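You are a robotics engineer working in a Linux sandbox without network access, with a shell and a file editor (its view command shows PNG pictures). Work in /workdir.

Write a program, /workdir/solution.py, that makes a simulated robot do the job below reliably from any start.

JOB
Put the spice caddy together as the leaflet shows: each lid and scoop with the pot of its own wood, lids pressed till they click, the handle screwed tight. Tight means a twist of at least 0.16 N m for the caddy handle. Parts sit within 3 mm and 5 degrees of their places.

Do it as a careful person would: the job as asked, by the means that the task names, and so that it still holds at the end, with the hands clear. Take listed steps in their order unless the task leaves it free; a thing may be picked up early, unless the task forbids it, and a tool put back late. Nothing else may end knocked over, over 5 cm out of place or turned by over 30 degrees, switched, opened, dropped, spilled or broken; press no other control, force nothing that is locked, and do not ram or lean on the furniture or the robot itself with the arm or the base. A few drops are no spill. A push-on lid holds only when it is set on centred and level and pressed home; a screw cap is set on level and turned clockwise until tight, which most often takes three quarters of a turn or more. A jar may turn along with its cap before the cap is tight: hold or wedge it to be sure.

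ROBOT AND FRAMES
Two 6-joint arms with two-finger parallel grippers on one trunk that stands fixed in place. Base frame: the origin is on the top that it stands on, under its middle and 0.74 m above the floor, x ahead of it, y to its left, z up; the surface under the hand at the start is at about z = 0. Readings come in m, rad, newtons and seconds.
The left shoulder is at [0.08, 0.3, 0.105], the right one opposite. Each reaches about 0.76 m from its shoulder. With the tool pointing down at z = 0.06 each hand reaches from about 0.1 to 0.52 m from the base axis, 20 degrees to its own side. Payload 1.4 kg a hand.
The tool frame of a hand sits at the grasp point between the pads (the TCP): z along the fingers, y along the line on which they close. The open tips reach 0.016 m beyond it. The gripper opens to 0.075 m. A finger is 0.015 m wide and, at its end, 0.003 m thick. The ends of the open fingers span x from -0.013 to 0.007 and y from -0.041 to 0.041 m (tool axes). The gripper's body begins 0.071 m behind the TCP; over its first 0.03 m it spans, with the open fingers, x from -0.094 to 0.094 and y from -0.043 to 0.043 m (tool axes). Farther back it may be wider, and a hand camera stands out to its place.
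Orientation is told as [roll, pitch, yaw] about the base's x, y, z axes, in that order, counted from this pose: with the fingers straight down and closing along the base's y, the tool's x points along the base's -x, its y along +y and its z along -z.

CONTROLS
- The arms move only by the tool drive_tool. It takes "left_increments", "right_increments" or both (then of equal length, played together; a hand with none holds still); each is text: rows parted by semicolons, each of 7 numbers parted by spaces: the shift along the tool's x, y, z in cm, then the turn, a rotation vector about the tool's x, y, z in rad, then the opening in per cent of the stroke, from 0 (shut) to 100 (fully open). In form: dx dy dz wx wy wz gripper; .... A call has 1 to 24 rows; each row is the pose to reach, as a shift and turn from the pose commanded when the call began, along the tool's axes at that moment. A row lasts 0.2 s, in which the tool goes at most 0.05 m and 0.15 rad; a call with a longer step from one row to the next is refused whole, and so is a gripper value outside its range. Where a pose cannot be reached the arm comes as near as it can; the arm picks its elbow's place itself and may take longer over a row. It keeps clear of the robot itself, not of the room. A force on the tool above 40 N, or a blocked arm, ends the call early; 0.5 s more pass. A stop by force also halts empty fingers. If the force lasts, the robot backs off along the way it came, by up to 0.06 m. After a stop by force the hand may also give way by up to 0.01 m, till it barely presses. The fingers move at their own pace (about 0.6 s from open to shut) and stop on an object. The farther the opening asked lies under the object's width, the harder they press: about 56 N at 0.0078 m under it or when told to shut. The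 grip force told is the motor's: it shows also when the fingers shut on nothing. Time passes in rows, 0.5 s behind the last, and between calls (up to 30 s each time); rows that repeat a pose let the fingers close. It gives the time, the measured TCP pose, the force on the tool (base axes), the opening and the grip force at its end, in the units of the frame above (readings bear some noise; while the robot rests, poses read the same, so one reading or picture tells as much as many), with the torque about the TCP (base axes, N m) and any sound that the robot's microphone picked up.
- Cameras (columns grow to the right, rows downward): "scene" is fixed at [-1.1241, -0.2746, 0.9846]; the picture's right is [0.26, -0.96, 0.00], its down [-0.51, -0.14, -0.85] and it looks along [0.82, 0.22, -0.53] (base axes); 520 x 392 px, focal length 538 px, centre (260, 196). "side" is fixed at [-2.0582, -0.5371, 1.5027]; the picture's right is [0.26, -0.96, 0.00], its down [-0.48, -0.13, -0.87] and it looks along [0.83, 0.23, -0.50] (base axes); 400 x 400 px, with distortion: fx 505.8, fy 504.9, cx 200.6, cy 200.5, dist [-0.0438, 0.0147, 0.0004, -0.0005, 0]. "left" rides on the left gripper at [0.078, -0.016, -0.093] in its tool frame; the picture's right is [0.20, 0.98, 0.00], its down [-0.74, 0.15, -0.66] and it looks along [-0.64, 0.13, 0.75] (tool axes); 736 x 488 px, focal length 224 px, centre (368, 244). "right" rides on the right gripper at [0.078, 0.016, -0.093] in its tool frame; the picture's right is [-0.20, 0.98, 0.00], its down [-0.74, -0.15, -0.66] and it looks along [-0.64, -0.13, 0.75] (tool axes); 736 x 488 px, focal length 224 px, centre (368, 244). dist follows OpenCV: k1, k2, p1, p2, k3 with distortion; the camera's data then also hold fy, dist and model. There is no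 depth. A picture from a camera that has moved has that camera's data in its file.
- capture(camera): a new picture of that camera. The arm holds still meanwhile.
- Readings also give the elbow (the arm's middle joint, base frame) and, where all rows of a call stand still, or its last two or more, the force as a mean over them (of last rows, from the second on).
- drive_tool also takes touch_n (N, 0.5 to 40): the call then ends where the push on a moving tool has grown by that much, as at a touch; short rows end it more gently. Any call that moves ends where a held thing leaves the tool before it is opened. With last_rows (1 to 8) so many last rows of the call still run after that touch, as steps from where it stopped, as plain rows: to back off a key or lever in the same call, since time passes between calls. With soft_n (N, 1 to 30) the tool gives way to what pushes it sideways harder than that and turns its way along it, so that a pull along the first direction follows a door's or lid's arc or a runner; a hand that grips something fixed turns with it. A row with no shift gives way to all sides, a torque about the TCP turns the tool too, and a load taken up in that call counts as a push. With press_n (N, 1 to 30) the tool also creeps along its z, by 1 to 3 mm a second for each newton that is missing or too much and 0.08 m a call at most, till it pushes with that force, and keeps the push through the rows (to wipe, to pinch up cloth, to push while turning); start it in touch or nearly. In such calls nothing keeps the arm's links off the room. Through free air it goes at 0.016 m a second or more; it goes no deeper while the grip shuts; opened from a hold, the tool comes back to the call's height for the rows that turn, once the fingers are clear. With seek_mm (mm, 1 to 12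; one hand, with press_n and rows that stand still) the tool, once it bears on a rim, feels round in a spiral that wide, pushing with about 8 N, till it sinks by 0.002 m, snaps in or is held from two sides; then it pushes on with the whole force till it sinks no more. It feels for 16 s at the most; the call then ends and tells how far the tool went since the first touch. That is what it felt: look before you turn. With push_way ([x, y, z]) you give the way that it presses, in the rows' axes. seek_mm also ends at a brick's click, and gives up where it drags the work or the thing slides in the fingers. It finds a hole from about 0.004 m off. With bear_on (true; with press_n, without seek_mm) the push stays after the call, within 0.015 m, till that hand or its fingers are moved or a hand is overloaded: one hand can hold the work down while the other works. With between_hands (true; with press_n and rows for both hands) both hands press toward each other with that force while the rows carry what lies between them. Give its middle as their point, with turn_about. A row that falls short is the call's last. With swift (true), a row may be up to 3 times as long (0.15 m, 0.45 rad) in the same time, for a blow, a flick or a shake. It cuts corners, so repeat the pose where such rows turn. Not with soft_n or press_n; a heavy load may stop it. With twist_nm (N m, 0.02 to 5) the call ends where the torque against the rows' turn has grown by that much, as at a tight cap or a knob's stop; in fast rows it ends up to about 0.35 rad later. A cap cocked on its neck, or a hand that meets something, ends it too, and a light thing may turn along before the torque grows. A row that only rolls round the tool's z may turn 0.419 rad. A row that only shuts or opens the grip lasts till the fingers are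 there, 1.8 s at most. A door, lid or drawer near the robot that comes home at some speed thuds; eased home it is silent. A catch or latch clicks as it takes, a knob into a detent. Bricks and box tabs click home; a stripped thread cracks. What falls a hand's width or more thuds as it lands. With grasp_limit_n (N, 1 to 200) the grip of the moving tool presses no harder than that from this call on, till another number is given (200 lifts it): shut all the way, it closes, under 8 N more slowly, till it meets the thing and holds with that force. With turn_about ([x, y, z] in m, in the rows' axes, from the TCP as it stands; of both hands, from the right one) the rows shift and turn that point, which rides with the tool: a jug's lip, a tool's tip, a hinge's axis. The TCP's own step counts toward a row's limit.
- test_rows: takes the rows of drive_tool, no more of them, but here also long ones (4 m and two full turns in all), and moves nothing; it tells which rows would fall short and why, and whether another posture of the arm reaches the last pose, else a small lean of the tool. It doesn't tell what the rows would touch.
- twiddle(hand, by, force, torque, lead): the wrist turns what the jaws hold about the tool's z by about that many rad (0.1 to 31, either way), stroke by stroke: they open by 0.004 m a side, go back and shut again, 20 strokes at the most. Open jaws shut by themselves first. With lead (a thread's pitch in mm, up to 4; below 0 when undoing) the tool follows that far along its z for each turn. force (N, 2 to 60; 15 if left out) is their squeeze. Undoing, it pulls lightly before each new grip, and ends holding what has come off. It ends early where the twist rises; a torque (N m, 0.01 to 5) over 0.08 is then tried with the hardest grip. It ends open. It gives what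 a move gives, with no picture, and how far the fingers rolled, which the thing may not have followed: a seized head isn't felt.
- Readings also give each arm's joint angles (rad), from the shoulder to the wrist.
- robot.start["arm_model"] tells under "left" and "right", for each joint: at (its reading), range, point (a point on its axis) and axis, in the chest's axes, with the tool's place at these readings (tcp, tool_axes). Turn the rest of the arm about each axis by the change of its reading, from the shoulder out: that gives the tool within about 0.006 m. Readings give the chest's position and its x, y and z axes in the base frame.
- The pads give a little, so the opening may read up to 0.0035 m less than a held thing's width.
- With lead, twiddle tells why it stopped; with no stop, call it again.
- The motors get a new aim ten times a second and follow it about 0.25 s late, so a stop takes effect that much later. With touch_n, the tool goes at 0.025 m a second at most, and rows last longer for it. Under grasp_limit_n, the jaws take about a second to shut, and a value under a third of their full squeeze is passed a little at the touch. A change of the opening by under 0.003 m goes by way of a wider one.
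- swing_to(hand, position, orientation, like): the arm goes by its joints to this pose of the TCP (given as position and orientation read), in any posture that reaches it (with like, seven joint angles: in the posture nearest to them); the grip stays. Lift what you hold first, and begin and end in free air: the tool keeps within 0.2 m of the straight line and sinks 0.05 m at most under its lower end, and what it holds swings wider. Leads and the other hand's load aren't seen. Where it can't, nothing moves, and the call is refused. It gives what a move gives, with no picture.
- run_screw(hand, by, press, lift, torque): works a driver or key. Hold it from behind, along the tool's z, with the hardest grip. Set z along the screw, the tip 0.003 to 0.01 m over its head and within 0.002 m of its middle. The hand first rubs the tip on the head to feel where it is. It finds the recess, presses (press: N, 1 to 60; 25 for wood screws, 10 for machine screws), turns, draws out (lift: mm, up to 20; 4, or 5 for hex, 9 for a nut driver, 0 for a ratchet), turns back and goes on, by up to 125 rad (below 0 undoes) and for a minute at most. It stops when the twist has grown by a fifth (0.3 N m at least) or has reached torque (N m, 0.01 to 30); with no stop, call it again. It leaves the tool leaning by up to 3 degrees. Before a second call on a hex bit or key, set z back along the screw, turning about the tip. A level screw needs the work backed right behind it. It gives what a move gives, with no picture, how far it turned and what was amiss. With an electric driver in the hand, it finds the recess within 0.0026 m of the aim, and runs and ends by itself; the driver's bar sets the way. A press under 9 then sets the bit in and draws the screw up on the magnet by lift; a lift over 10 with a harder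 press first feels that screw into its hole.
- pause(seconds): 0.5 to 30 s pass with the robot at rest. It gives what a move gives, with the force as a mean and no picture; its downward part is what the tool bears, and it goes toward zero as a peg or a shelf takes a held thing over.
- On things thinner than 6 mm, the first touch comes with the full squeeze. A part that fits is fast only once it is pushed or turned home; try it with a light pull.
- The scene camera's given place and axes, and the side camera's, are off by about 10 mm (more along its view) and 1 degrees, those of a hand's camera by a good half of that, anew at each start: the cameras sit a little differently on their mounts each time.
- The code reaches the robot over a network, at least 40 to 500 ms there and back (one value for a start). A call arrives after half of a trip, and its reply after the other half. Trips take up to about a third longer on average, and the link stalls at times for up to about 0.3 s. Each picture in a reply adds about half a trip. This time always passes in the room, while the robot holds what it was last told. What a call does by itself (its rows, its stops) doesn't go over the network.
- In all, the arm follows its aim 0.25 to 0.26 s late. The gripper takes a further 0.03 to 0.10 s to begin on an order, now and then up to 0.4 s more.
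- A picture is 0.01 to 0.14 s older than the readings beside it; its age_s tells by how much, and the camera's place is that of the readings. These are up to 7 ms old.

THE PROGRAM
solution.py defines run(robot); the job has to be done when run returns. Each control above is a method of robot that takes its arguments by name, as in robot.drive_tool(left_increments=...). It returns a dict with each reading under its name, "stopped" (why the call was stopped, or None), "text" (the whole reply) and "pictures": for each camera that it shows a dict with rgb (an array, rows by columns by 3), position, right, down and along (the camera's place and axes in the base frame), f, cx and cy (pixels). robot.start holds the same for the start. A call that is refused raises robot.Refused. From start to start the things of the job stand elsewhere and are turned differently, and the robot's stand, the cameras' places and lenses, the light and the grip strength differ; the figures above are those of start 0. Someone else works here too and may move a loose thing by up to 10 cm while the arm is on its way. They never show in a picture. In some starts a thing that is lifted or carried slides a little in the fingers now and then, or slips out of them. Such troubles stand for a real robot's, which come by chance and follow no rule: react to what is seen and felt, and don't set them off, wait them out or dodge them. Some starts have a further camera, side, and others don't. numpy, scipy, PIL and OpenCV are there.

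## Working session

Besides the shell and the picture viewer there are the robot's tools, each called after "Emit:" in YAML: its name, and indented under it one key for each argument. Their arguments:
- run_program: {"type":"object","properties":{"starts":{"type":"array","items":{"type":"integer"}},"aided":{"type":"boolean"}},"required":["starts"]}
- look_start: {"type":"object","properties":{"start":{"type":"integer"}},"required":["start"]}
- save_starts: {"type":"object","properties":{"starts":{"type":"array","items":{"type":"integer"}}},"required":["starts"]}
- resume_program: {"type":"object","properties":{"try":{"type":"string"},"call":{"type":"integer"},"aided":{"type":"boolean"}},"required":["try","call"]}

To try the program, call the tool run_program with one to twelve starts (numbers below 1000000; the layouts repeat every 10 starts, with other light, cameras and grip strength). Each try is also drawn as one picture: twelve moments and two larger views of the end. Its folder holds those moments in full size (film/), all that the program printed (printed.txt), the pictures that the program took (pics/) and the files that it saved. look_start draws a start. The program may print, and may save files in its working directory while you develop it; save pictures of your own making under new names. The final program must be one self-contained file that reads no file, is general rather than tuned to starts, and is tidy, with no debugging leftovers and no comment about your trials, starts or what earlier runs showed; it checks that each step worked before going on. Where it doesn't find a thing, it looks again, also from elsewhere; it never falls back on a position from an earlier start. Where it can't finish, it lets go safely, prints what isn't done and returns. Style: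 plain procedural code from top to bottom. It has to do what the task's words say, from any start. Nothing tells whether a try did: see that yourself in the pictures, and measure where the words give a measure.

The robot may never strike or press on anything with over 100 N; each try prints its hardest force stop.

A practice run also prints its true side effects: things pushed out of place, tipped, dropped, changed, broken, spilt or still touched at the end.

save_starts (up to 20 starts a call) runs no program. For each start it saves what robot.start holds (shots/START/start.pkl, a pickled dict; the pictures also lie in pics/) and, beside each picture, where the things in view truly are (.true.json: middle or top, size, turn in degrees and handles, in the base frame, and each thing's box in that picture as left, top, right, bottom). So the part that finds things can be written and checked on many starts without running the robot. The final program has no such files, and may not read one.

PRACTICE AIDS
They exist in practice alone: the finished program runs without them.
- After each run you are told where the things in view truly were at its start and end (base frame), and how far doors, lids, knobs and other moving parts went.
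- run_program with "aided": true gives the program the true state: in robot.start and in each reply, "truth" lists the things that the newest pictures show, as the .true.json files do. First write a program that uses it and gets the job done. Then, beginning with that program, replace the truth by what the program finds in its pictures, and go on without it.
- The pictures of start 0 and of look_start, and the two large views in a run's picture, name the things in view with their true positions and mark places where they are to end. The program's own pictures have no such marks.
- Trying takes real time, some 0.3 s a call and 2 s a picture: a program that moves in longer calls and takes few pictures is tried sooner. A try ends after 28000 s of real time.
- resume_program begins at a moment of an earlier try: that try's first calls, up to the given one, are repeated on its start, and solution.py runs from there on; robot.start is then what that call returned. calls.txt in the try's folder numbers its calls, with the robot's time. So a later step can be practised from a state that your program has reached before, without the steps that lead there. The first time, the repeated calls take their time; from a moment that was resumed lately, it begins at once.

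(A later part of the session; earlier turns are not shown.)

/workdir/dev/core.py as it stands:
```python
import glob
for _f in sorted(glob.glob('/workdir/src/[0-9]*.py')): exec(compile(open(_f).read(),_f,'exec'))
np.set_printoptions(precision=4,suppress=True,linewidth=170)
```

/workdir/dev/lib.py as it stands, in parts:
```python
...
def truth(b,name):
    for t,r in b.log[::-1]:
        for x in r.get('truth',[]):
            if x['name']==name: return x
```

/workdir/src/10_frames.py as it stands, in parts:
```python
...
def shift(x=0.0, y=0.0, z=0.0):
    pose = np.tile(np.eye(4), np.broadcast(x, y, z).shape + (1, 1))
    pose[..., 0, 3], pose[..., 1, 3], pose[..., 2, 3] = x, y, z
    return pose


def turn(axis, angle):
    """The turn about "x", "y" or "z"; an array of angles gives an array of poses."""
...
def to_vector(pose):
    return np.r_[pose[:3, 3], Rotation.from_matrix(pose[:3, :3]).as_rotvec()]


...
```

View /workdir/pics/m0.png

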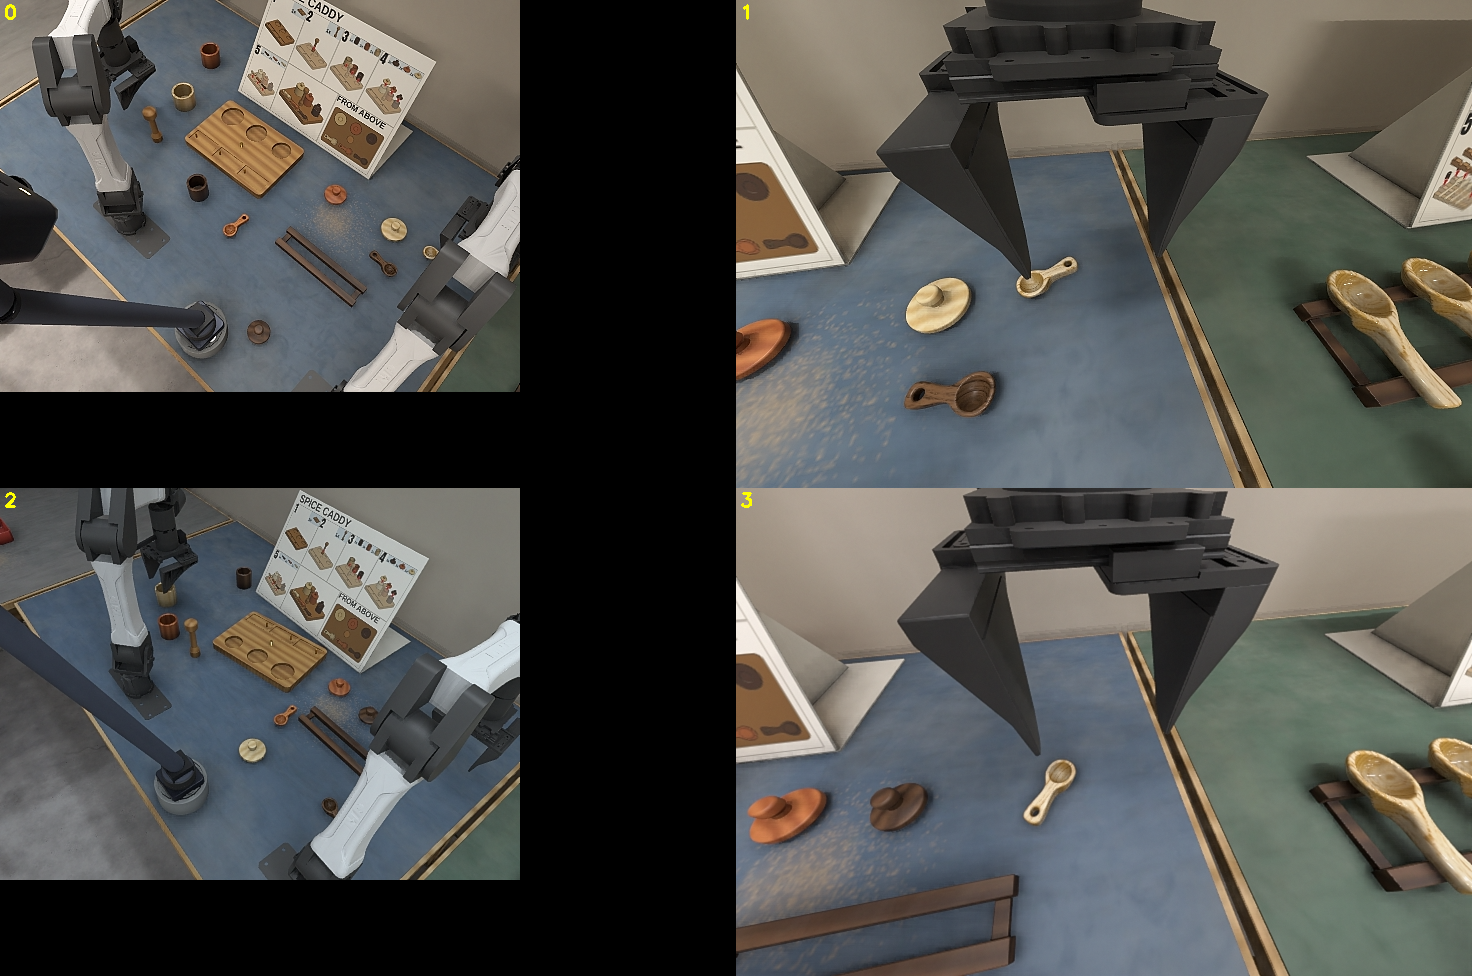

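```bash
cd /workdir; df -h . | tail -1; ls runs/005_start4/pics | head -5; cat runs/005_start4/pics/$(ls runs/005_start4/pics | grep json | head -1); du -sh runs/005_start4/*
cat > src/30_arm.py <<'E'


# ---------------------------------------------------------------- the arms
# The six joints of an arm: base, shoulder, elbow, wrist pitch, wrist yaw and roll.

SIDES = {"left": 1, "right": -1}
UPPER_ARM, FOREARM, FOREARM_BEND, WRIST = 0.264, np.hypot(0.245, 0.06), np.arctan2(0.06, 0.245), 0.074
LOWEST = np.array([-2.583, -1.536, 0.035, -1.536, 0.035, -2.059])
HIGHEST = np.array([3.019, 2.059, 3.054, 1.536, 3.107, 2.059])
DOWN = turn("y", np.pi)
TOOL = DOWN @ shift(0.044, 0, 0.1664)
STROKE = 75 * MM


def arm_base(hand):
    return np.array([0.06, 0.3 * SIDES[hand], 0.105])


def links(hand, joints):
    """The poses of upper arm, forearm, wrist and tool at these joint angles."""
    side, q = SIDES[hand], np.moveaxis(np.asarray(joints, float), -1, 0)
    upper = shift(*arm_base(hand)) @ turn("z", -side * q[0]) @ shift(0.02) @ turn("y", q[1])
    fore = upper @ shift(z=UPPER_ARM) @ turn("y", q[2] - FOREARM_BEND)
    wrist = fore @ shift(z=FOREARM) @ turn("y", q[3] + FOREARM_BEND - np.pi)
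    tool = wrist @ shift(z=-WRIST) @ turn("x", side * (q[4] - np.pi / 2)) @ turn("z", side * q[5]) @ TOOL
    return upper, fore, wrist, tool


def tool_at(hand, joints):
    return links(hand, joints)[3]


def joints_for(hand, tool):
    """The joint angles that bring the tool to these poses; not a number beyond the arm's length."""
    side, flange = SIDES[hand], tool @ inv(TOOL)
    x, y, z = np.moveaxis(flange[..., :3, 3] - arm_base(hand), -1, 0)
    bearing = np.arctan2(y, x)
    local = turn("z", -bearing) @ flange
    pitch = np.arctan2(local[..., 0, 2], local[..., 2, 2])
    yaw = np.arcsin(np.clip(-local[..., 1, 2], -1, 1))
    roll = np.arctan2(local[..., 1, 0], local[..., 1, 1])
    out, up = np.hypot(x, y) - 0.02 + WRIST * np.sin(pitch), z + WRIST * np.cos(pitch)
    cosine = (out ** 2 + up ** 2 - UPPER_ARM ** 2 - FOREARM ** 2) / (2 * UPPER_ARM * FOREARM)
    bend = np.arccos(np.where(np.abs(cosine) <= 1, cosine, np.nan))
    shoulder = np.arctan2(out, up) - np.arctan2(FOREARM * np.sin(bend), UPPER_ARM + FOREARM * np.cos(bend))
    elbow = bend + FOREARM_BEND
    return np.stack([-side * bearing, shoulder, elbow, pitch + np.pi - shoulder - elbow,
                     side * yaw + np.pi / 2, side * roll], axis=-1)


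def leeway(joints):
    """How far the joints are from their limits and the elbow from being straight."""
    lowest = np.maximum(LOWEST, [-9, -9, FOREARM_BEND + 0.15, -9, 0.3, -9])
    highest = np.minimum(HIGHEST, [9, 9, 9, 9, np.pi - 0.3, 9])
    return np.nan_to_num(np.minimum(joints - lowest, highest - joints).min(axis=-1), nan=-1.0)


def facing(heading, pitch):
    """The tool pointing down, turned to a heading, its fingers then pitched forward."""
    return turn("z", heading) @ turn("y", -np.asarray(pitch)) @ DOWN


def read_pose(reply, hand):
    pose = shift(*reply[hand + "_position"])
    pose[:3, :3] = Rotation.from_euler("xyz", reply[hand + "_orientation"]).as_matrix()
    return pose @ DOWN
E
cat > dev/rec.py <<'E'
import pickle,json,numpy as np,cv2
class Rec:
    "dev-only proxy that logs calls and replies"
    def __init__(s,robot):
        s._r=robot; s.start=robot.start; s.Refused=robot.Refused; s.f=open('log.pkl','wb'); s.n=0; s.truth={}; s.put('start',{},robot.start)
    def put(s,name,kw,r):
        r=dict(r)
        for t in r.get('truth') or []: s.truth[t['name']]=t
        if r.get('pictures'): r['pictures']={c:{**p,'rgb':cv2.imencode('.png',p['rgb'],[cv2.IMWRITE_PNG_COMPRESSION,1])[1]} for c,p in r['pictures'].items()}
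        pickle.dump((name,kw,r),s.f); s.f.flush()
    def __getattr__(s,name):
        def call(**kw):
            r=getattr(s._r,name)(**kw); s.n+=1; s.put(name,kw,r); return r
        return call
def load(run,pics=True):
    import glob
    f=open(glob.glob(f'/workdir/runs/{run}*')[0]+'/log.pkl','rb'); out=[]
    while True:
        try: name,kw,r=pickle.load(f)
        except (EOFError,pickle.UnpicklingError): return out
        if r.get('pictures') and pics: r['pictures']={c:{**p,'rgb':cv2.imdecode(p['rgb'],1)} for c,p in r['pictures'].items()}
        out.append((name,kw,r))
E
cat > solution.py <<'E'
import sys; sys.path.insert(0,'/workdir/dev')
from core import *
from rec import Rec
def run(robot):
    robot=Rec(robot); S={'r':robot.start}
    def drive(h,poses,g=100,**kw):
        now=inv(read_pose(S['r'],h)); rows=[]
        for P in poses:
            v=to_vector(now@P); rows.append(' '.join('%.4f'%x for x in [*(v[:3]*100),*v[3:],g]))
        r=S['r']=robot.drive_tool(**{h+'_increments':';'.join(rows)},**kw)
        e=to_vector(inv(poses[-1])@read_pose(r,h)); print(h,len(rows),(e[:3]*1000).round(1),(e[3:]/DEG).round(1),r['stopped'],r['time_s'])
    def goq(h,q,g=100):
        q0=joints_for(h,read_pose(S['r'],h)); n=1
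        while True:
            P=tool_at(h,np.linspace(q0,q,n+1)); d=np.array([to_vector(inv(a)@b) for a,b in zip(P,P[1:])])
            if norm(d[:,:3],axis=1).max()<.04 and norm(d[:,3:],axis=1).max()<.13: break
            n+=1
        P=list(P[1:])+[P[-1]]
        while P: drive(h,P[:24],g); P=P[24:]
    def look(h,az,pitch,q1=-.3): return np.array([-SIDES[h]*az*DEG,q1,np.pi-pitch*DEG-1.48-q1,1.48,np.pi/2,0])
    for h,lst in (('left',[(70,35),(15,35),(-45,35),(-85,10),(-10,10),(65,10)]),('right',[(0,35),(55,35),(95,10),(20,10)])):
        q=joints_for(h,read_pose(S['r'],h)); az=-SIDES[h]*q[0]
        P=read_pose(S['r'],h); goq(h,joints_for(h,shift(*P[:2,3],.16)@facing(az,8*DEG)))
        goq(h,look(h,az/DEG,25))
        for az,p in lst:
            goq(h,look(h,az,p)); robot.capture(camera=h)
        goq(h,look(h,0,10),40); robot.capture(camera=h)
        goq(h,look(h,10*SIDES[h],10),0); robot.capture(camera=h)
E
```

```text
/dev/vda        252G  1.6G   80G   2% /
000_left.json
000_left.png
000_right.json
000_right.png
000_scene.json
{"position": [0.1415, 0.496, 0.2207], "right": [-0.205, 0.9788, 0.0033], "down": [0.738, 0.1523, 0.6575], "along": [0.643, 0.1372, -0.7535], "f": 224.1, "cx": 368.0, "cy": 244.0, "age_s": 0.038}4.0K	runs/005_start4/calls.txt
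3.0M	runs/005_start4/film
1.4M	runs/005_start4/film.png
29M	runs/005_start4/log.pkl
12M	runs/005_start4/pics
4.0K	runs/005_start4/printed.txt
4.0K	runs/005_start4/solution.py
```

Emit:
run_program:
  starts: [20,21,22,23,24,25,26,27,28,29]
  aided: true

```text
start 20: the program ran to its end; ended at 39 s after 32 calls; force stops 0; side effects: none; picture: runs/006_start20/film.png
truly, at the start (base frame, m): caddy board middle [0.321, 0.187, 0.017], turned 35.0 degrees; ash spice pot middle [0.747, 0.225, 0.025], turned 57.0 degrees; ash spice scoop middle [0.139, -0.11, 0.021], turned 76.0 degrees; cherry spice pot middle [0.604, 0.258, 0.025], turned 50.0 degrees; cherry spice scoop middle [0.134, 0.094, 0.007], turned 5.0 degrees; walnut spice pot middle [0.513, 0.339, 0.025], turned -159.0 degrees; walnut spice scoop middle [0.248, -0.056, 0.014], turned -103.0 degrees; ash pot lid middle [0.301, -0.2, 0.016], turned -40.0 degrees; cherry pot lid middle [0.492, 0.119, 0.016], turned -145.0 degrees; walnut pot lid middle [-0.037, -0.131, 0.016], turned 59.0 degrees; caddy handle middle [0.778, 0.316, 0.056], turned 139.0 degrees; scoop rest middle [0.187, -0.065, 0.007], turned -131.0 degrees; leaflet middle [0.571, -0.075, 0.133], turned -134.0 degrees
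truly, at the end (base frame, m): caddy board middle [0.321, 0.187, 0.017], turned 35.0 degrees; ash spice pot middle [0.747, 0.225, 0.025], turned 57.0 degrees; ash spice scoop middle [0.139, -0.11, 0.021], turned 76.0 degrees; cherry spice pot middle [0.604, 0.258, 0.025], turned 50.0 degrees; cherry spice scoop middle [0.134, 0.094, 0.007], turned 5.0 degrees; walnut spice pot middle [0.513, 0.339, 0.025], turned -159.0 degrees; walnut spice scoop middle [0.248, -0.056, 0.014], turned -103.0 degrees; ash pot lid middle [0.301, -0.2, 0.016], turned -40.0 degrees; cherry pot lid middle [0.492, 0.119, 0.016], turned -145.0 degrees; walnut pot lid middle [-0.037, -0.131, 0.016], turned 59.0 degrees; caddy handle middle [0.778, 0.316, 0.056], turned 139.0 degrees; scoop rest middle [0.187, -0.065, 0.007], turned -131.0 degrees; oiled scoop middle [-0.143, -0.413, 0.024], turned -45.0 degrees; leaflet middle [0.571, -0.075, 0.133], turned -134.0 degrees
left 3 [ 0.1 -0.5  2.9] [ 0.3  0.7 -0.3] None 1.3
left 6 [-1.5  0.1 -2.4] [ 0.  -1.2  0.1] None 3.1
left 11 [-0.3  0.4  2.6] [-0.3  0.2  0.8] None 5.9
left 9 [-2.1 -0.3 -1.3] [-0.2 -0.3 -0.4] None 8.4
left 10 [-0.8 -2.5 -1.7] [ 0.1 -0.4  0. ] None 11.2
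left 8 [-0.6  0.9 -1.9] [ 0.  -0.5 -0.4] None 13.5
left 12 [4.1 1.2 2.2] [-0.9  1.1  1.1] None 16.7
left 12 [-1.1 -2.3  0.7] [ 0.3 -0.1  0.1] None 19.8
left 10 [ 0.6 -0.7  1. ] [ 0.5  0.2 -1. ] None 22.6
left 3 [ 0.5 -1.4  0.6] [0.2 0.1 0.4] None 23.9
right 3 [2.3 0.2 4.5] [-0.2  1.3  0.3] None 25.3
right 4 [-0.2 -0.   0.8] [-0.  -0.7 -0.5] None 26.7
right 3 [-0.4  1.1 -4.6] [-0.1 -0.5 -0.5] None 27.9
right 9 [-0.3 -3.6 -2.3] [ 0.1 -0.3  0.5] None 30.4
right 8 [-2.  -2.7 -1.6] [ 0.5 -0.3  0.2] None 32.8
right 12 [-0.1  4.4  2. ] [ 0.5  0.4 -0.3] None 36.0
right 4 [ 0.3 -2.6  1.9] [0.3 0.4 0.1] None 37.6
right 3 [0.2 0.9 1.6] [-0.   0.4 -0.4] None 38.9

start 21: the program ran to its end; ended at 42 s after 32 calls; force stops 0; side effects: none; picture: runs/006_start21/film.png
truly, at the start (base frame, m): caddy board middle [0.357, 0.199, 0.017], turned -91.0 degrees; ash spice pot middle [0.333, 0.426, 0.025], turned 156.0 degrees; ash spice scoop middle [0.17, -0.025, 0.007], turned -119.0 degrees; cherry spice pot middle [0.16, 0.487, 0.025], turned -161.0 degrees; cherry spice scoop middle [0.285, -0.256, 0.007], turned 140.0 degrees; walnut spice pot middle [0.215, 0.631, 0.025], turned 115.0 degrees; walnut spice scoop middle [0.223, 0.132, 0.007], turned 122.0 degrees; ash pot lid middle [0.564, -0.063, 0.016], turned -101.0 degrees; cherry pot lid middle [0.384, 0.013, 0.016], turned 116.0 degrees; walnut pot lid middle [0.488, -0.27, 0.016], turned -142.0 degrees; caddy handle middle [0.385, 0.544, 0.056], turned -165.0 degrees; leaflet middle [0.571, 0.304, 0.133], turned -92.0 degrees; oiled scoop middle [0.341, -0.543, 0.024], turned 0.0 degrees; scoop rest middle [0.266, -0.08, 0.007], turned -90.0 degrees; oiled spoon middle [0.158, -0.531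, 0.02], turned 0.0 degrees; oiled scoop middle [0.341, -0.634, 0.024], turned 0.0 degrees
truly, at the end (base frame, m): caddy board middle [0.357, 0.199, 0.017], turned -91.0 degrees; ash spice pot middle [0.333, 0.426, 0.025], turned 156.0 degrees; ash spice scoop middle [0.17, -0.025, 0.007], turned -119.0 degrees; cherry spice pot middle [0.16, 0.487, 0.025], turned -161.0 degrees; cherry spice scoop middle [0.285, -0.256, 0.007], turned 140.0 degrees; walnut spice pot middle [0.215, 0.631, 0.025], turned 115.0 degrees; walnut spice scoop middle [0.223, 0.132, 0.007], turned 122.0 degrees; ash pot lid middle [0.564, -0.063, 0.016], turned -101.0 degrees; cherry pot lid middle [0.384, 0.013, 0.016], turned 116.0 degrees; walnut pot lid middle [0.488, -0.27, 0.016], turned -142.0 degrees; caddy handle middle [0.385, 0.544, 0.056], turned -165.0 degrees; oiled spoon middle [0.158, -0.531, 0.02], turned 0.0 degrees; oiled scoop middle [0.341, -0.543, 0.024], turned 0.0 degrees; scoop rest middle [0.266, -0.08, 0.007], turned -90.0 degrees; oiled spoon middle [0.158, -0.6, 0.02], turned 0.0 degrees; leaflet middle [0.571, 0.304, 0.133], turned -92.0 degrees
left 3 [-1.2 -1.   2.4] [ 0.4  0.7 -0.2] None 1.3
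left 6 [-3.6 -0.3 -0.6] [-0.1 -1.3  0. ] None 3.2
left 11 [2.4 4.7 2.2] [-0.8  0.5  0.7] None 6.1
left 9 [-1.9 -1.1 -3.4] [ 0.2 -0.6  0.4] None 8.8
left 9 [-0.9  1.6 -0.9] [-0.1  0.1 -0.6] None 11.5
left 8 [0.3 1.7 0.8] [-0.  -0.  -0.3] None 14.0
left 12 [ 2.6 -1.7  1.4] [-0.5  0.5  1.1] None 17.3
left 12 [ 0.7 -0.5 -0.1] [-0.1 -0.  -0.2] None 20.7
left 10 [ 1.1 -0.2 -0.3] [ 0.8  0.1 -0.8] None 23.6
left 3 [-0.9 -0.1 -1.4] [ 0.2 -0.2  0.6] None 25.1
right 3 [0.  0.4 2.3] [-0.4  0.7  0.3] None 26.6
right 6 [-4.3  0.6 -0. ] [ 0.1 -1.5 -0.1] None 28.4
right 3 [ 3.  -0.2  1. ] [ 0.2  0.5 -0.2] None 29.7
right 9 [ 3.2  2.2 -3.8] [-0.2 -0.   0.1] None 32.4
right 8 [-1.7 -2.7 -3.5] [ 0.1 -0.1  0.7] None 35.0
right 11 [-0.8  3.7  4. ] [ 0.3  0.8 -0.8] None 38.1
right 4 [-0.3 -1.5  2.9] [-0.2  0.4  0. ] None 39.8
right 3 [ 0.  -0.4 -1.7] [-0.1 -0.3 -0.1] None 41.3

start 22: the program ran to its end; ended at 46 s after 32 calls; force stops 0; side effects: none; picture: runs/006_start22/film.png
truly, at the start (base frame, m): caddy board middle [0.253, 0.122, 0.017], turned 153.0 degrees; ash spice pot middle [0.352, 0.512, 0.025], turned -99.0 degrees; ash spice scoop middle [0.185, -0.263, 0.007], turned 20.0 degrees; cherry spice pot middle [0.316, 0.341, 0.025], turned 3.0 degrees; cherry spice scoop middle [0.175, -0.204, 0.007], turned -178.0 degrees; walnut spice pot middle [0.452, 0.354, 0.025], turned -175.0 degrees; walnut spice scoop middle [0.492, -0.306, 0.007], turned -71.0 degrees; ash pot lid middle [0.348, -0.342, 0.016], turned 21.0 degrees; cherry pot lid middle [0.454, -0.044, 0.016], turned -133.0 degrees; walnut pot lid middle [0.447, -0.171, 0.016], turned 19.0 degrees; caddy handle middle [0.262, 0.48, 0.056], turned 7.0 degrees; scoop rest middle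 [0.293, -0.158, 0.007], turned -115.0 degrees; leaflet middle [0.611, 0.113, 0.133], turned -89.0 degrees; oiled scoop middle [0.341, -0.643, 0.024], turned 0.0 degrees; oiled spoon middle [0.158, -0.631, 0.02], turned 0.0 degrees
truly, at the end (base frame, m): caddy board middle [0.253, 0.122, 0.017], turned 153.0 degrees; ash spice pot middle [0.352, 0.512, 0.025], turned -99.0 degrees; ash spice scoop middle [0.185, -0.263, 0.007], turned 20.0 degrees; cherry spice pot middle [0.316, 0.341, 0.025], turned 3.0 degrees; cherry spice scoop middle [0.175, -0.204, 0.007], turned -178.0 degrees; walnut spice pot middle [0.452, 0.354, 0.025], turned -175.0 degrees; walnut spice scoop middle [0.492, -0.306, 0.007], turned -71.0 degrees; ash pot lid middle [0.348, -0.342, 0.016], turned 21.0 degrees; cherry pot lid middle [0.454, -0.044, 0.016], turned -133.0 degrees; walnut pot lid middle [0.447, -0.171, 0.016], turned 19.0 degrees; caddy handle middle [0.262, 0.48, 0.056], turned 7.0 degrees; scoop rest middle [0.293, -0.158, 0.007], turned -115.0 degrees; oiled spoon middle [0.158, -0.631, 0.02], turned 0.0 degrees; oiled scoop middle [0.341, -0.643, 0.024], turned 0.0 degrees; oiled spoon middle [0.158, -0.7, 0.02], turned 0.0 degrees; leaflet middle [0.611, 0.113, 0.133], turned -89.0 degrees
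left 3 [ 1.5 -0.8  6.5] [ 0.3  1.1 -0.2] None 1.4
left 6 [-4.6  0.2 -3.9] [-0.1 -1.8  0.1] None 3.3
left 11 [2.2 2.6 0.6] [-0.4  0.3  0.7] None 6.4
left 9 [-2.4  1.   2. ] [ 0.2  0.2 -0.1] None 9.3
left 10 [-0.4  0.6 -2.2] [-0.6 -0.2 -0.1] None 12.5
left 8 [-1.6  0.7 -1.8] [-0.2 -0.  -0.4] None 15.2
left 12 [ 0.4 -0.6  2.6] [-0.6  0.5  0.2] None 18.8
left 12 [3.1 0.4 2. ] [-0.3  0.6  0.2] None 22.3
left 10 [-0.6  3.   1.9] [0.3 0.3 0.2] None 25.5
left 3 [-0.6 -1.8 -0.4] [ 0.2 -0.3  0.5] None 27.3
right 3 [-1.  -0.1  1.4] [-0.1  0.7  0.2] None 29.0
right 6 [-0.9 -0.1 -1.6] [ 0.2 -1.1 -0. ] None 30.9
right 3 [ 3.1 -0.5  2.7] [-0.1  0.4  0. ] None 32.3
right 9 [-1.   0.   0.2] [0.3 0.1 0.7] None 35.4
right 8 [-0.5  2.3 -2.3] [-0.3 -0.4 -0.2] None 38.1
right 12 [ 2.2 -1.6 -0.1] [ 0.4  0.4 -1.6] None 41.7
right 4 [1.  0.4 0.4] [ 0.1  0.1 -0.1] None 43.7
right 3 [0.3 0.6 0. ] [-0.1  0.   0.3] None 45.4

start 23: the program ran to its end; ended at 41 s after 32 calls; force stops 0; side effects: none; picture: runs/006_start23/film.png
truly, at the start (base frame, m): caddy board middle [0.458, 0.194, 0.017], turned -68.0 degrees; ash spice pot middle [0.677, 0.343, 0.025], turned -96.0 degrees; ash spice scoop middle [0.222, -0.102, 0.007], turned 117.0 degrees; cherry spice pot middle [0.728, 0.218, 0.025], turned 29.0 degrees; cherry spice scoop middle [0.344, -0.03, 0.007], turned -28.0 degrees; walnut spice pot middle [0.473, 0.446, 0.025], turned 28.0 degrees; walnut spice scoop middle [0.248, 0.136, 0.007], turned -7.0 degrees; ash pot lid middle [-0.001, -0.125, 0.016], turned -52.0 degrees; cherry pot lid middle [0.098, 0.091, 0.016], turned -71.0 degrees; walnut pot lid middle [0.256, -0.188, 0.016], turned 132.0 degrees; caddy handle middle [0.591, 0.485, 0.056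], turned -29.0 degrees; scoop rest middle [0.131, -0.032, 0.007], turned -135.0 degrees; leaflet middle [0.596, -0.038, 0.133], turned -135.0 degrees
truly, at the end (base frame, m): caddy board middle [0.458, 0.194, 0.017], turned -68.0 degrees; ash spice pot middle [0.677, 0.343, 0.025], turned -96.0 degrees; ash spice scoop middle [0.222, -0.102, 0.007], turned 117.0 degrees; cherry spice pot middle [0.728, 0.218, 0.025], turned 29.0 degrees; cherry spice scoop middle [0.344, -0.03, 0.007], turned -28.0 degrees; walnut spice pot middle [0.473, 0.446, 0.025], turned 28.0 degrees; walnut spice scoop middle [0.248, 0.136, 0.007], turned -7.0 degrees; ash pot lid middle [-0.001, -0.125, 0.016], turned -52.0 degrees; cherry pot lid middle [0.098, 0.091, 0.016], turned -71.0 degrees; walnut pot lid middle [0.256, -0.188, 0.016], turned 132.0 degrees; caddy handle middle [0.591, 0.485, 0.056], turned -29.0 degrees; scoop rest middle [0.131, -0.032, 0.007], turned -135.0 degrees; oiled scoop middle [-0.143, -0.413, 0.024], turned -45.0 degrees
left 3 [-0.5 -0.4  2.7] [ 0.2  0.8 -0.3] None 1.3
left 6 [-1.   0.5 -1.7] [-0.1 -1.2  0.2] None 3.2
left 11 [1.9 1.3 0.5] [-0.5  0.3 -0.1] None 6.1
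left 9 [-0.6 -0.1  0.1] [ 0.3 -0.2  1. ] None 8.8
left 9 [-0.  -0.9 -1. ] [ 0.3 -0.1 -0.5] None 11.5
left 8 [-0.6  3.7 -4.3] [-0.6 -0.4 -0.8] None 14.0
left 11 [-0.8 -3.3  2.6] [-0.7  0.3  0.2] None 17.1
left 12 [ 1.  -1.3  2.5] [-0.2  0.4  0.3] None 20.4
left 10 [-0.3  1.7  0.6] [ 0.2 -0.3  0.7] None 23.3
left 3 [ 1.8  0.6 -0.2] [-0.1  0.2  0.1] None 24.8
right 3 [3.3 0.2 4.2] [-0.2  1.2  0.3] None 26.3
right 4 [-1.1  0.6  0.7] [-0.  -0.6 -0. ] None 27.8
right 3 [-0.8  1.  -2.3] [-0.2 -0.3 -0.4] None 29.0
right 9 [-2.7 -2.5 -0.9] [ 0.8 -0.4  0.7] None 31.7
right 8 [0.9 2.9 0.4] [-0.3  0.1 -0.3] None 34.2
right 12 [ 3.3 -0.4  0.3] [ 0.2  0.6 -1.1] None 37.6
right 4 [1.1 0.3 0.7] [ 0.1  0.  -0.3] None 39.4
right 3 [-0.7  1.9  0.2] [-0.  -0.1  0.1] None 40.9

start 24: the program ran to its end; ended at 38 s after 32 calls; force stops 0; side effects: none; picture: runs/006_start24/film.png
truly, at the start (base frame, m): caddy board middle [0.378, 0.251, 0.017], turned -88.0 degrees; ash spice pot middle [0.379, 0.466, 0.025], turned 27.0 degrees; ash spice scoop middle [0.455, -0.253, 0.007], turned 118.0 degrees; cherry spice pot middle [0.529, 0.523, 0.025], turned -146.0 degrees; cherry spice scoop middle [0.213, 0.116, 0.007], turned 179.0 degrees; walnut spice pot middle [0.216, 0.24, 0.025], turned -170.0 degrees; walnut spice scoop middle [0.359, -0.176, 0.007], turned -99.0 degrees; ash pot lid middle [0.44, -0.147, 0.016], turned 146.0 degrees; cherry pot lid middle [0.424, 0.003, 0.016], turned -40.0 degrees; walnut pot lid middle [0.075, -0.082, 0.016], turned -30.0 degrees; caddy handle middle [0.254, 0.432, 0.056], turned 166.0 degrees; oiled scoop middle [0.341, -0.543, 0.024], turned 0.0 degrees; scoop rest middle [0.266, -0.08, 0.007], turned -90.0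 degrees; oiled spoon middle [0.158, -0.531, 0.02], turned 0.0 degrees; oiled scoop middle [0.341, -0.634, 0.024], turned 0.0 degrees; oiled scoop rest middle [0.336, -0.635, 0.007], turned -90.0 degrees
truly, at the end (base frame, m): caddy board middle [0.378, 0.251, 0.017], turned -88.0 degrees; ash spice pot middle [0.379, 0.466, 0.025], turned 27.0 degrees; ash spice scoop middle [0.455, -0.253, 0.007], turned 118.0 degrees; cherry spice pot middle [0.529, 0.523, 0.025], turned -146.0 degrees; cherry spice scoop middle [0.213, 0.116, 0.007], turned 179.0 degrees; walnut spice pot middle [0.216, 0.24, 0.025], turned -170.0 degrees; walnut spice scoop middle [0.359, -0.176, 0.007], turned -99.0 degrees; ash pot lid middle [0.44, -0.147, 0.016], turned 146.0 degrees; cherry pot lid middle [0.424, 0.003, 0.016], turned -40.0 degrees; walnut pot lid middle [0.075, -0.082, 0.016], turned -30.0 degrees; caddy handle middle [0.254, 0.432, 0.056], turned 166.0 degrees; oiled spoon middle [0.158, -0.531, 0.02], turned 0.0 degrees; oiled scoop middle [0.341, -0.543, 0.024], turned 0.0 degrees; scoop rest middle [0.266, -0.08, 0.007], turned -90.0 degrees; oiled spoon middle [0.158, -0.6, 0.02], turned 0.0 degrees; oiled spoon rest middle [0.162, -0.635, 0.007], turned -90.0 degrees
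left 8 [1.1 0.8 5.3] [-0.3  0.9  0.7] None 2.5
left 5 [-1.6  0.  -0.4] [ 0.3 -0.4 -0.4] None 4.0
left 5 [ 1.3  2.8 -3.4] [-0.2 -0.2 -0.3] None 5.6
left 9 [-0.1  1.6 -1.7] [-0.  -0.2 -0. ] None 8.1
left 10 [-2.2  0.1  3.8] [-0.1  0.5  0.1] None 10.8
left 8 [-4.1  3.1 -2. ] [-0.6 -0.8 -0.4] None 13.1
left 12 [0.8 1.1 1.8] [-0.4  0.1  0.5] None 16.2
left 12 [ 1.3  1.9 -0.7] [-0.3  0.   0.3] None 19.3
left 10 [-1.3  0.1  0.1] [ 0.2  0.  -0.2] None 21.9
left 3 [-2.1 -0.8  0.4] [ 0.2 -0.1  0.1] None 23.2
right 3 [0.5 0.3 1.6] [-0.1  0.4  0.2] None 24.5
right 6 [-4.1  0.9  3.4] [ 0.  -0.4  0.1] None 26.3
right 3 [ 4.  -0.5  0.6] [-0.   0.4 -0.2] None 27.4
right 9 [-1.2  2.2 -3.8] [ 0.  -0.2 -0.2] None 29.9
right 8 [ 2.4 -1.1 -1.6] [0.2 0.2 0.7] None 32.2
right 11 [1.9 3.9 3. ] [ 0.2  0.7 -0.9] None 35.0
right 4 [-0.7  1.8  0.5] [-0.1  0.   0.1] None 36.5
right 3 [-1.4 -2.4 -0.5] [-0.3 -0.2  0.3] None 37.8

start 25: the program ran to its end; ended at 40 s after 32 calls; force stops 0; side effects: none; picture: runs/006_start25/film.png
truly, at the start (base frame, m): caddy board middle [0.383, 0.206, 0.017], turned 102.0 degrees; ash spice pot middle [0.283, 0.549, 0.025], turned 169.0 degrees; ash spice scoop middle [0.416, -0.243, 0.007], turned -36.0 degrees; cherry spice pot middle [0.217, 0.422, 0.025], turned 103.0 degrees; cherry spice scoop middle [0.277, 0.016, 0.007], turned -167.0 degrees; walnut spice pot middle [0.506, 0.478, 0.025], turned -23.0 degrees; walnut spice scoop middle [0.197, -0.221, 0.007], turned 80.0 degrees; ash pot lid middle [0.162, -0.012, 0.016], turned -130.0 degrees; cherry pot lid middle [0.431, 0.002, 0.016], turned 93.0 degrees; walnut pot lid middle [0.423, -0.099, 0.016], turned 11.0 degrees; caddy handle middle [0.228, 0.314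, 0.056], turned 77.0 degrees; scoop rest middle [0.321, -0.111, 0.007], turned -89.0 degrees; oiled scoop middle [0.341, -0.543, 0.024], turned 0.0 degrees; oiled spoon middle [0.158, -0.531, 0.02], turned 0.0 degrees; oiled scoop middle [0.341, -0.634, 0.024], turned 0.0 degrees; oiled scoop rest middle [0.336, -0.635, 0.007], turned -90.0 degrees
truly, at the end (base frame, m): caddy board middle [0.383, 0.206, 0.017], turned 102.0 degrees; ash spice pot middle [0.283, 0.549, 0.025], turned 169.0 degrees; ash spice scoop middle [0.416, -0.243, 0.007], turned -36.0 degrees; cherry spice pot middle [0.217, 0.422, 0.025], turned 103.0 degrees; cherry spice scoop middle [0.277, 0.016, 0.007], turned -167.0 degrees; walnut spice pot middle [0.506, 0.478, 0.025], turned -23.0 degrees; walnut spice scoop middle [0.197, -0.221, 0.007], turned 80.0 degrees; ash pot lid middle [0.162, -0.012, 0.016], turned -130.0 degrees; cherry pot lid middle [0.431, 0.002, 0.016], turned 93.0 degrees; walnut pot lid middle [0.423, -0.099, 0.016], turned 11.0 degrees; caddy handle middle [0.228, 0.314, 0.056], turned 77.0 degrees; oiled spoon middle [0.158, -0.531, 0.02], turned 0.0 degrees; oiled scoop middle [0.341, -0.543, 0.024], turned 0.0 degrees; scoop rest middle [0.321, -0.111, 0.007], turned -89.0 degrees; oiled spoon middle [0.158, -0.6, 0.02], turned 0.0 degrees; oiled spoon rest middle [0.162, -0.635, 0.007], turned -90.0 degrees
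left 7 [0.  0.3 4.7] [-0.1  0.9  0.5] None 2.1
left 5 [-0.8  1.1 -0.9] [-0.2 -0.7 -0.4] None 3.7
left 6 [ 0.7  0.8 -3.6] [-0.2 -0.1 -0.4] None 5.5
left 9 [-0.  -2.4 -1.4] [ 0.3 -0.   0.2] None 8.1
left 10 [ 3.5  1.3 -0.2] [-0.1  0.3 -0. ] None 10.9
left 8 [-3.3  2.5 -4. ] [-0.6 -0.7  0. ] None 13.3
left 12 [-0.8 -0.3  2.9] [-0.7  0.4 -0.1] None 16.5
left 12 [1.  1.  2.1] [-0.2  0.3  0.4] None 19.7
left 10 [0.9 1.1 1.4] [0.6 0.2 0.1] None 22.5
left 3 [-1.1 -0.5 -0.2] [-0.2 -0.3  0.1] None 23.9
right 3 [0.4 0.1 2.7] [-0.2  0.8  0.5] None 25.2
right 6 [-1.9 -0.6 -0.3] [-0.1 -1.  -0.2] None 27.0
right 3 [2.3 0.2 0.5] [-0.1  0.2 -0.3] None 28.2
right 9 [ 2.3  0.1 -2.1] [ 0.2 -0.1  0.1] None 30.8
right 8 [-1.5 -2.6 -4. ] [ 0.1 -0.6  0.3] None 33.2
right 12 [0.  3.  1.6] [ 0.7  0.5 -1.2] None 36.5
right 4 [ 0.8 -1.2  0.5] [ 0.2 -0.   0.3] None 38.0
right 3 [0.2 0.5 0.5] [-0.   0.  -0.2] None 39.5

start 26: the program ran to its end; ended at 40 s after 32 calls; force stops 0; side effects: none; picture: runs/006_start26/film.png
truly, at the start (base frame, m): caddy board middle [0.266, 0.211, 0.017], turned -21.0 degrees; ash spice pot middle [0.307, 0.491, 0.025], turned 151.0 degrees; ash spice scoop middle [0.12, -0.046, 0.007], turned -8.0 degrees; cherry spice pot middle [0.398, 0.544, 0.025], turned -101.0 degrees; cherry spice scoop middle [0.142, -0.127, 0.007], turned -164.0 degrees; walnut spice pot middle [0.277, 0.393, 0.025], turned -106.0 degrees; walnut spice scoop middle [0.195, 0.023, 0.007], turned 48.0 degrees; ash pot lid middle [0.335, -0.315, 0.016], turned -18.0 degrees; cherry pot lid middle [0.358, -0.152, 0.016], turned -47.0 degrees; walnut pot lid middle [0.475, -0.152, 0.016], turned 1.0 degrees; caddy handle middle [0.164, 0.492, 0.056],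 turned -53.0 degrees; leaflet middle [0.531, 0.139, 0.133], turned -89.0 degrees; scoop rest middle [0.226, -0.11, 0.007], turned -85.0 degrees; oiled scoop middle [0.291, -0.593, 0.024], turned 0.0 degrees; oiled spoon middle [0.108, -0.581, 0.02], turned 0.0 degrees; oiled scoop middle [0.291, -0.684, 0.024], turned 0.0 degrees
truly, at the end (base frame, m): caddy board middle [0.266, 0.211, 0.017], turned -21.0 degrees; ash spice pot middle [0.307, 0.491, 0.025], turned 151.0 degrees; ash spice scoop middle [0.12, -0.046, 0.007], turned -8.0 degrees; cherry spice pot middle [0.398, 0.544, 0.025], turned -101.0 degrees; cherry spice scoop middle [0.142, -0.127, 0.007], turned -164.0 degrees; walnut spice pot middle [0.277, 0.393, 0.025], turned -106.0 degrees; walnut spice scoop middle [0.195, 0.023, 0.007], turned 48.0 degrees; ash pot lid middle [0.335, -0.315, 0.016], turned -18.0 degrees; cherry pot lid middle [0.358, -0.152, 0.016], turned -47.0 degrees; walnut pot lid middle [0.475, -0.152, 0.016], turned 1.0 degrees; caddy handle middle [0.164, 0.492, 0.056], turned -53.0 degrees; scoop rest middle [0.226, -0.11, 0.007], turned -85.0 degrees; oiled scoop middle [0.291, -0.593, 0.024], turned 0.0 degrees; oiled spoon middle [0.108, -0.581, 0.02], turned 0.0 degrees; leaflet middle [0.531, 0.139, 0.133], turned -89.0 degrees; oiled spoon middle [0.108, -0.65, 0.02], turned 0.0 degrees
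left 3 [ 0.8 -0.5  5.5] [ 0.2  1.2 -0.2] None 1.3
left 6 [-3.  -1.  -3.1] [ 0.2 -1.2  0.1] None 3.1
left 11 [1.7 5.1 1.3] [-0.5 -0.   0.1] None 5.9
left 9 [-1.6 -0.7 -0.5] [ 0.1 -0.3  0.2] None 8.5
left 10 [ 0.6  0.4 -1.7] [-0.  -0.2 -0.3] None 11.2
left 8 [-1.4  2.5 -2.1] [-0.2 -0.2 -0.1] None 13.6
left 12 [-0.1 -0.8  2. ] [-0.5  0.4  0.9] None 16.8
left 12 [ 0.   1.9 -1.2] [-0.2 -0.5 -0.2] None 19.9
left 10 [1.  0.1 0.4] [ 0.8  0.3 -0.3] None 22.7
left 3 [ 0.4 -0.9  0.3] [0.3 0.1 0.5] None 24.1
right 3 [-0.5  0.2  2.9] [-0.1  0.8  0.4] None 25.4
right 6 [-3.1 -1.5 -1.2] [-0.2 -1.1 -0.3] None 27.2
right 3 [5.1 1.1 3.2] [ 0.   1.  -0.3] None 28.4
right 9 [-1.9  0.2 -2.4] [ 1.1 -0.4  0.6] None 31.0
right 8 [-3.5 -0.6 -0.8] [-0.  -0.5 -0.1] None 33.4
right 12 [ 5.7 -1.5  0.7] [ 0.1  0.8 -1.7] None 36.5
right 4 [ 0.2 -0.7  0.6] [ 0.1 -0.   0.3] None 38.1
right 3 [-1.9 -0.4  0.3] [ 0.2 -0.1 -0.2] None 39.4

start 27: the program ran to its end; ended at 46 s after 32 calls; force stops 0; side effects: none; picture: runs/006_start27/film.png
truly, at the start (base frame, m): caddy board middle [0.332, 0.231, 0.017], turned -93.0 degrees; ash spice pot middle [0.352, 0.689, 0.025], turned 32.0 degrees; ash spice scoop middle [0.493, -0.194, 0.007], turned -43.0 degrees; cherry spice pot middle [0.454, 0.43, 0.025], turned 52.0 degrees; cherry spice scoop middle [0.186, 0.035, 0.007], turned -180.0 degrees; walnut spice pot middle [0.261, 0.423, 0.025], turned -1.0 degrees; ash pot lid middle [0.572, -0.058, 0.016], turned -165.0 degrees; cherry pot lid middle [0.189, 0.098, 0.016], turned 176.0 degrees; walnut pot lid middle [0.378, 0.027, 0.016], turned -66.0 degrees; caddy handle middle [0.162, 0.234, 0.056], turned 94.0 degrees; leaflet middle [0.607, 0.248, 0.133], turned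 -91.0 degrees; oiled scoop middle [0.341, -0.543, 0.024], turned 0.0 degrees; scoop rest middle [0.266, -0.08, 0.007], turned -90.0 degrees; oiled spoon middle [0.158, -0.531, 0.02], turned 0.0 degrees; oiled scoop middle [0.341, -0.634, 0.024], turned 0.0 degrees; oiled scoop rest middle [0.336, -0.635, 0.007], turned -90.0 degrees
truly, at the end (base frame, m): caddy board middle [0.332, 0.231, 0.017], turned -93.0 degrees; ash spice pot middle [0.352, 0.689, 0.025], turned 32.0 degrees; ash spice scoop middle [0.493, -0.194, 0.007], turned -43.0 degrees; cherry spice pot middle [0.454, 0.43, 0.025], turned 52.0 degrees; cherry spice scoop middle [0.186, 0.035, 0.007], turned -180.0 degrees; walnut spice pot middle [0.261, 0.423, 0.025], turned -1.0 degrees; walnut spice scoop middle [0.197, -0.181, 0.007], turned -165.0 degrees; ash pot lid middle [0.572, -0.058, 0.016], turned -165.0 degrees; cherry pot lid middle [0.189, 0.098, 0.016], turned 176.0 degrees; walnut pot lid middle [0.378, 0.027, 0.016], turned -66.0 degrees; caddy handle middle [0.162, 0.234, 0.056], turned 94.0 degrees; oiled spoon middle [0.158, -0.531, 0.02], turned 0.0 degrees; oiled scoop middle [0.341, -0.543, 0.024], turned 0.0 degrees; scoop rest middle [0.266, -0.08, 0.007], turned -90.0 degrees; oiled spoon middle [0.158, -0.6, 0.02], turned 0.0 degrees; oiled spoon rest middle [0.162, -0.635, 0.007], turned -90.0 degrees
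left 3 [-1.5 -0.8  1.1] [ 0.2  0.5 -0.3] None 1.4
left 6 [-2.7 -0.1 -0.5] [-0.  -1.   0.2] None 3.3
left 11 [2.4 3.4 2.9] [-0.6  0.5  0.5] None 6.3
left 9 [-1.9  0.8 -0.8] [-0.2 -0.3  0.4] None 9.3
left 10 [-1.3 -1.8 -3.5] [-0.1 -0.5 -0.2] None 12.4
left 8 [ 0.   3.  -1.4] [-0.2 -0.  -0.6] None 15.2
left 11 [-0.2 -3.3  2.4] [-0.3  0.4  0.8] None 18.6
left 12 [1.3 0.6 1.5] [-0.2  0.2  0. ] None 22.1
left 10 [-0.   0.6  1.5] [ 0.4  0.2 -0.2] None 25.3
left 3 [-0.1 -1.  -0.2] [-0.  -0.1  0.2] None 27.1
right 3 [-0.7 -0.1  1.5] [-0.1  0.5  0.3] None 28.8
right 6 [-3.7  0.1 -1.6] [-0.3 -1.2 -0.1] None 30.8
right 3 [5.2 0.8 1.5] [-0.2  0.9 -0.3] None 32.1
right 9 [ 2.5 -0.5  0.3] [ 0.2  0.7 -0.2] None 35.1
right 8 [-3.4 -3.1 -4.2] [ 0.8 -0.7  0.4] None 37.9
right 11 [-0.7  0.9  3.3] [ 0.5  0.4 -0.3] None 41.3
right 4 [-0.1 -1.3  1.3] [0.1 0.1 0.2] None 43.2
right 3 [1.1 0.  0.7] [-0.2  0.3 -0. ] None 45.0

start 28: the program ran to its end; ended at 41 s after 32 calls; force stops 0; side effects: none; picture: runs/006_start28/film.png
truly, at the start (base frame, m): caddy board middle [0.392, 0.144, 0.017], turned -142.0 degrees; ash spice pot middle [0.679, 0.351, 0.025], turned -57.0 degrees; ash spice scoop middle [0.319, -0.067, 0.007], turned 55.0 degrees; cherry spice pot middle [0.39, 0.386, 0.025], turned 97.0 degrees; cherry spice scoop middle [0.26, -0.212, 0.007], turned 39.0 degrees; walnut spice pot middle [0.573, 0.259, 0.025], turned 167.0 degrees; walnut spice scoop middle [0.092, -0.112, 0.017], turned 153.0 degrees; ash pot lid middle [0.039, 0.144, 0.016], turned -108.0 degrees; cherry pot lid middle [0.228, -0.09, 0.016], turned -136.0 degrees; walnut pot lid middle [0.263, 0.259, 0.016], turned -83.0 degrees; caddy handle middle [0.518, 0.5, 0.056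], turned -124.0 degrees; scoop rest middle [0.12, -0.055, 0.007], turned -150.0 degrees; leaflet middle [0.547, -0.066, 0.133], turned -129.0 degrees
truly, at the end (base frame, m): caddy board middle [0.392, 0.144, 0.017], turned -142.0 degrees; ash spice pot middle [0.679, 0.351, 0.025], turned -57.0 degrees; ash spice scoop middle [0.319, -0.067, 0.007], turned 55.0 degrees; cherry spice pot middle [0.39, 0.386, 0.025], turned 97.0 degrees; cherry spice scoop middle [0.26, -0.212, 0.007], turned 39.0 degrees; walnut spice pot middle [0.573, 0.259, 0.025], turned 167.0 degrees; walnut spice scoop middle [0.092, -0.112, 0.017], turned 153.0 degrees; ash pot lid middle [0.039, 0.144, 0.016], turned -108.0 degrees; cherry pot lid middle [0.228, -0.09, 0.016], turned -136.0 degrees; walnut pot lid middle [0.263, 0.259, 0.016], turned -83.0 degrees; caddy handle middle [0.518, 0.5, 0.056], turned -124.0 degrees; scoop rest middle [0.12, -0.055, 0.007], turned -150.0 degrees; oiled scoop middle [-0.143, -0.413, 0.024], turned -45.0 degrees; leaflet middle [0.547, -0.066, 0.133], turned -129.0 degrees
left 3 [-0.8 -0.7  3.6] [ 0.1  0.9 -0.1] None 1.4
left 6 [-2.9  0.7 -3.2] [-0.  -1.6 -0.1] None 3.4
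left 11 [2.2 1.3 2.3] [-0.5  0.5  0.7] None 6.2
left 9 [-0.9  1.   1.2] [-0.  -0.   0.3] None 8.9
left 10 [ 1.3  0.6 -2.1] [-0.5 -0.3  0.1] None 11.9
left 8 [-3.8  0.4 -4.6] [ 0.2 -0.5 -0.4] None 14.3
left 12 [ 0.1 -2.6  1.7] [-0.7  0.2  0.4] None 17.6
left 12 [ 2.  -0.3  2. ] [-0.1  0.6  0.2] None 20.9
left 10 [0.4 2.6 0.9] [0.  0.  0.1] None 23.7
left 3 [-0.  -0.9  0.6] [-0.  -0.   0.2] None 25.2
right 3 [ 2.8 -0.3  4.1] [-0.2  1.1  0.3] None 26.7
right 4 [-1.  -0.5  0.2] [-0.1 -0.5 -0.1] None 28.1
right 3 [ 0.5  0.9 -0.7] [-0.2 -0.3 -0.5] None 29.4
right 9 [-2.4 -0.3 -1.9] [ 0.4 -0.2 -0.1] None 32.1
right 8 [ 0.7 -1.1 -2.6] [ 0.3 -0.1  0.5] None 34.5
right 11 [0.1 3.4 2.5] [ 0.1  0.5 -0.6] None 37.6
right 4 [ 0.7 -0.9  1.6] [ 0.2  0.1 -0. ] None 39.3
right 3 [ 0.8 -0.   1.6] [0.  0.2 0. ] None 40.8

start 29: the program ran to its end; ended at 40 s after 32 calls; force stops 0; side effects: none; picture: runs/006_start29/film.png
truly, at the start (base frame, m): caddy board middle [0.239, 0.179, 0.017], turned 94.0 degrees; ash spice pot middle [0.221, 0.443, 0.025], turned 81.0 degrees; ash spice scoop middle [0.423, -0.329, 0.007], turned -162.0 degrees; cherry spice pot middle [0.548, 0.397, 0.025], turned -94.0 degrees; cherry spice scoop middle [0.312, -0.328, 0.007], turned 12.0 degrees; walnut spice pot middle [0.419, 0.33, 0.025], turned -78.0 degrees; walnut spice scoop middle [0.186, -0.15, 0.007], turned 18.0 degrees; ash pot lid middle [0.156, -0.033, 0.016], turned 167.0 degrees; cherry pot lid middle [0.414, 0.082, 0.016], turned 12.0 degrees; walnut pot lid middle [0.337, -0.129, 0.016], turned 95.0 degrees; caddy handle middle [0.492, 0.473, 0.056], turned 19.0 degrees; scoop rest middle [0.266, -0.18, 0.007], turned -90.0 degrees; oiled scoop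 middle [0.341, -0.643, 0.024], turned 0.0 degrees; oiled spoon middle [0.158, -0.631, 0.02], turned 0.0 degrees; leaflet middle [0.6, 0.079, 0.133], turned -92.0 degrees
truly, at the end (base frame, m): caddy board middle [0.239, 0.179, 0.017], turned 94.0 degrees; ash spice pot middle [0.221, 0.443, 0.025], turned 81.0 degrees; ash spice scoop middle [0.423, -0.329, 0.007], turned -162.0 degrees; cherry spice pot middle [0.548, 0.397, 0.025], turned -94.0 degrees; cherry spice scoop middle [0.312, -0.328, 0.007], turned 12.0 degrees; walnut spice pot middle [0.419, 0.33, 0.025], turned -78.0 degrees; walnut spice scoop middle [0.186, -0.15, 0.007], turned 18.0 degrees; ash pot lid middle [0.156, -0.033, 0.016], turned 167.0 degrees; cherry pot lid middle [0.414, 0.082, 0.016], turned 12.0 degrees; walnut pot lid middle [0.337, -0.129, 0.016], turned 95.0 degrees; caddy handle middle [0.492, 0.473, 0.056], turned 19.0 degrees; scoop rest middle [0.266, -0.18, 0.007], turned -90.0 degrees; oiled spoon middle [0.158, -0.631, 0.02], turned 0.0 degrees; oiled scoop middle [0.341, -0.643, 0.024], turned 0.0 degrees; oiled spoon middle [0.158, -0.7, 0.02], turned 0.0 degrees; leaflet middle [0.6, 0.079, 0.133], turned -92.0 degrees
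left 7 [ 1.2 -0.5  5.2] [-0.2  1.3  0.7] None 2.2
left 5 [-0.7  2.6 -1. ] [-0.2 -0.8 -0.8] None 3.8
left 6 [ 0.9  0.3 -2.1] [ 0.2 -0.6 -0.1] None 5.6
left 9 [-0.1 -1.4 -1. ] [ 0.3 -0.  -0.1] None 8.3
left 10 [-0.8  1.1 -1.2] [-0.1 -0.1 -0.3] None 11.1
left 8 [-0.6 -0.7 -2.2] [ 0.2 -0.4  0.3] None 13.6
left 12 [1.3 2.1 1.2] [-0.9  0.4  0.2] None 16.8
left 12 [ 0.6 -3.4  0.2] [ 0.1 -0.1  0.4] None 20.0
left 10 [1.8 1.5 2.2] [ 0.5  0.5 -1.2] None 22.8
left 3 [-0.4 -3.1 -0.3] [ 0.3 -0.2  0.9] None 24.2
right 3 [ 0.1 -0.6  2.9] [-0.4  0.8  0.3] None 25.6
right 6 [-1.  -0.8 -2. ] [-0. -1. -0.] None 27.4
right 3 [3.9 1.  1.9] [-0.2  0.5 -0.2] None 28.6
right 9 [-0.5 -1.   1.1] [0.6 0.5 0.6] None 31.2
right 8 [-2.8 -1.6 -1.2] [ 0.5 -0.4  0. ] None 33.6
right 12 [ 4.4 -0.2  3. ] [ 0.6  0.7 -1.7] None 36.8
right 4 [-0.2  0.2 -0.3] [-0.2 -0.1  0.1] None 38.4
right 3 [-0.8 -0.6 -0.6] [-0.1 -0.1  0.4] None 39.7
```

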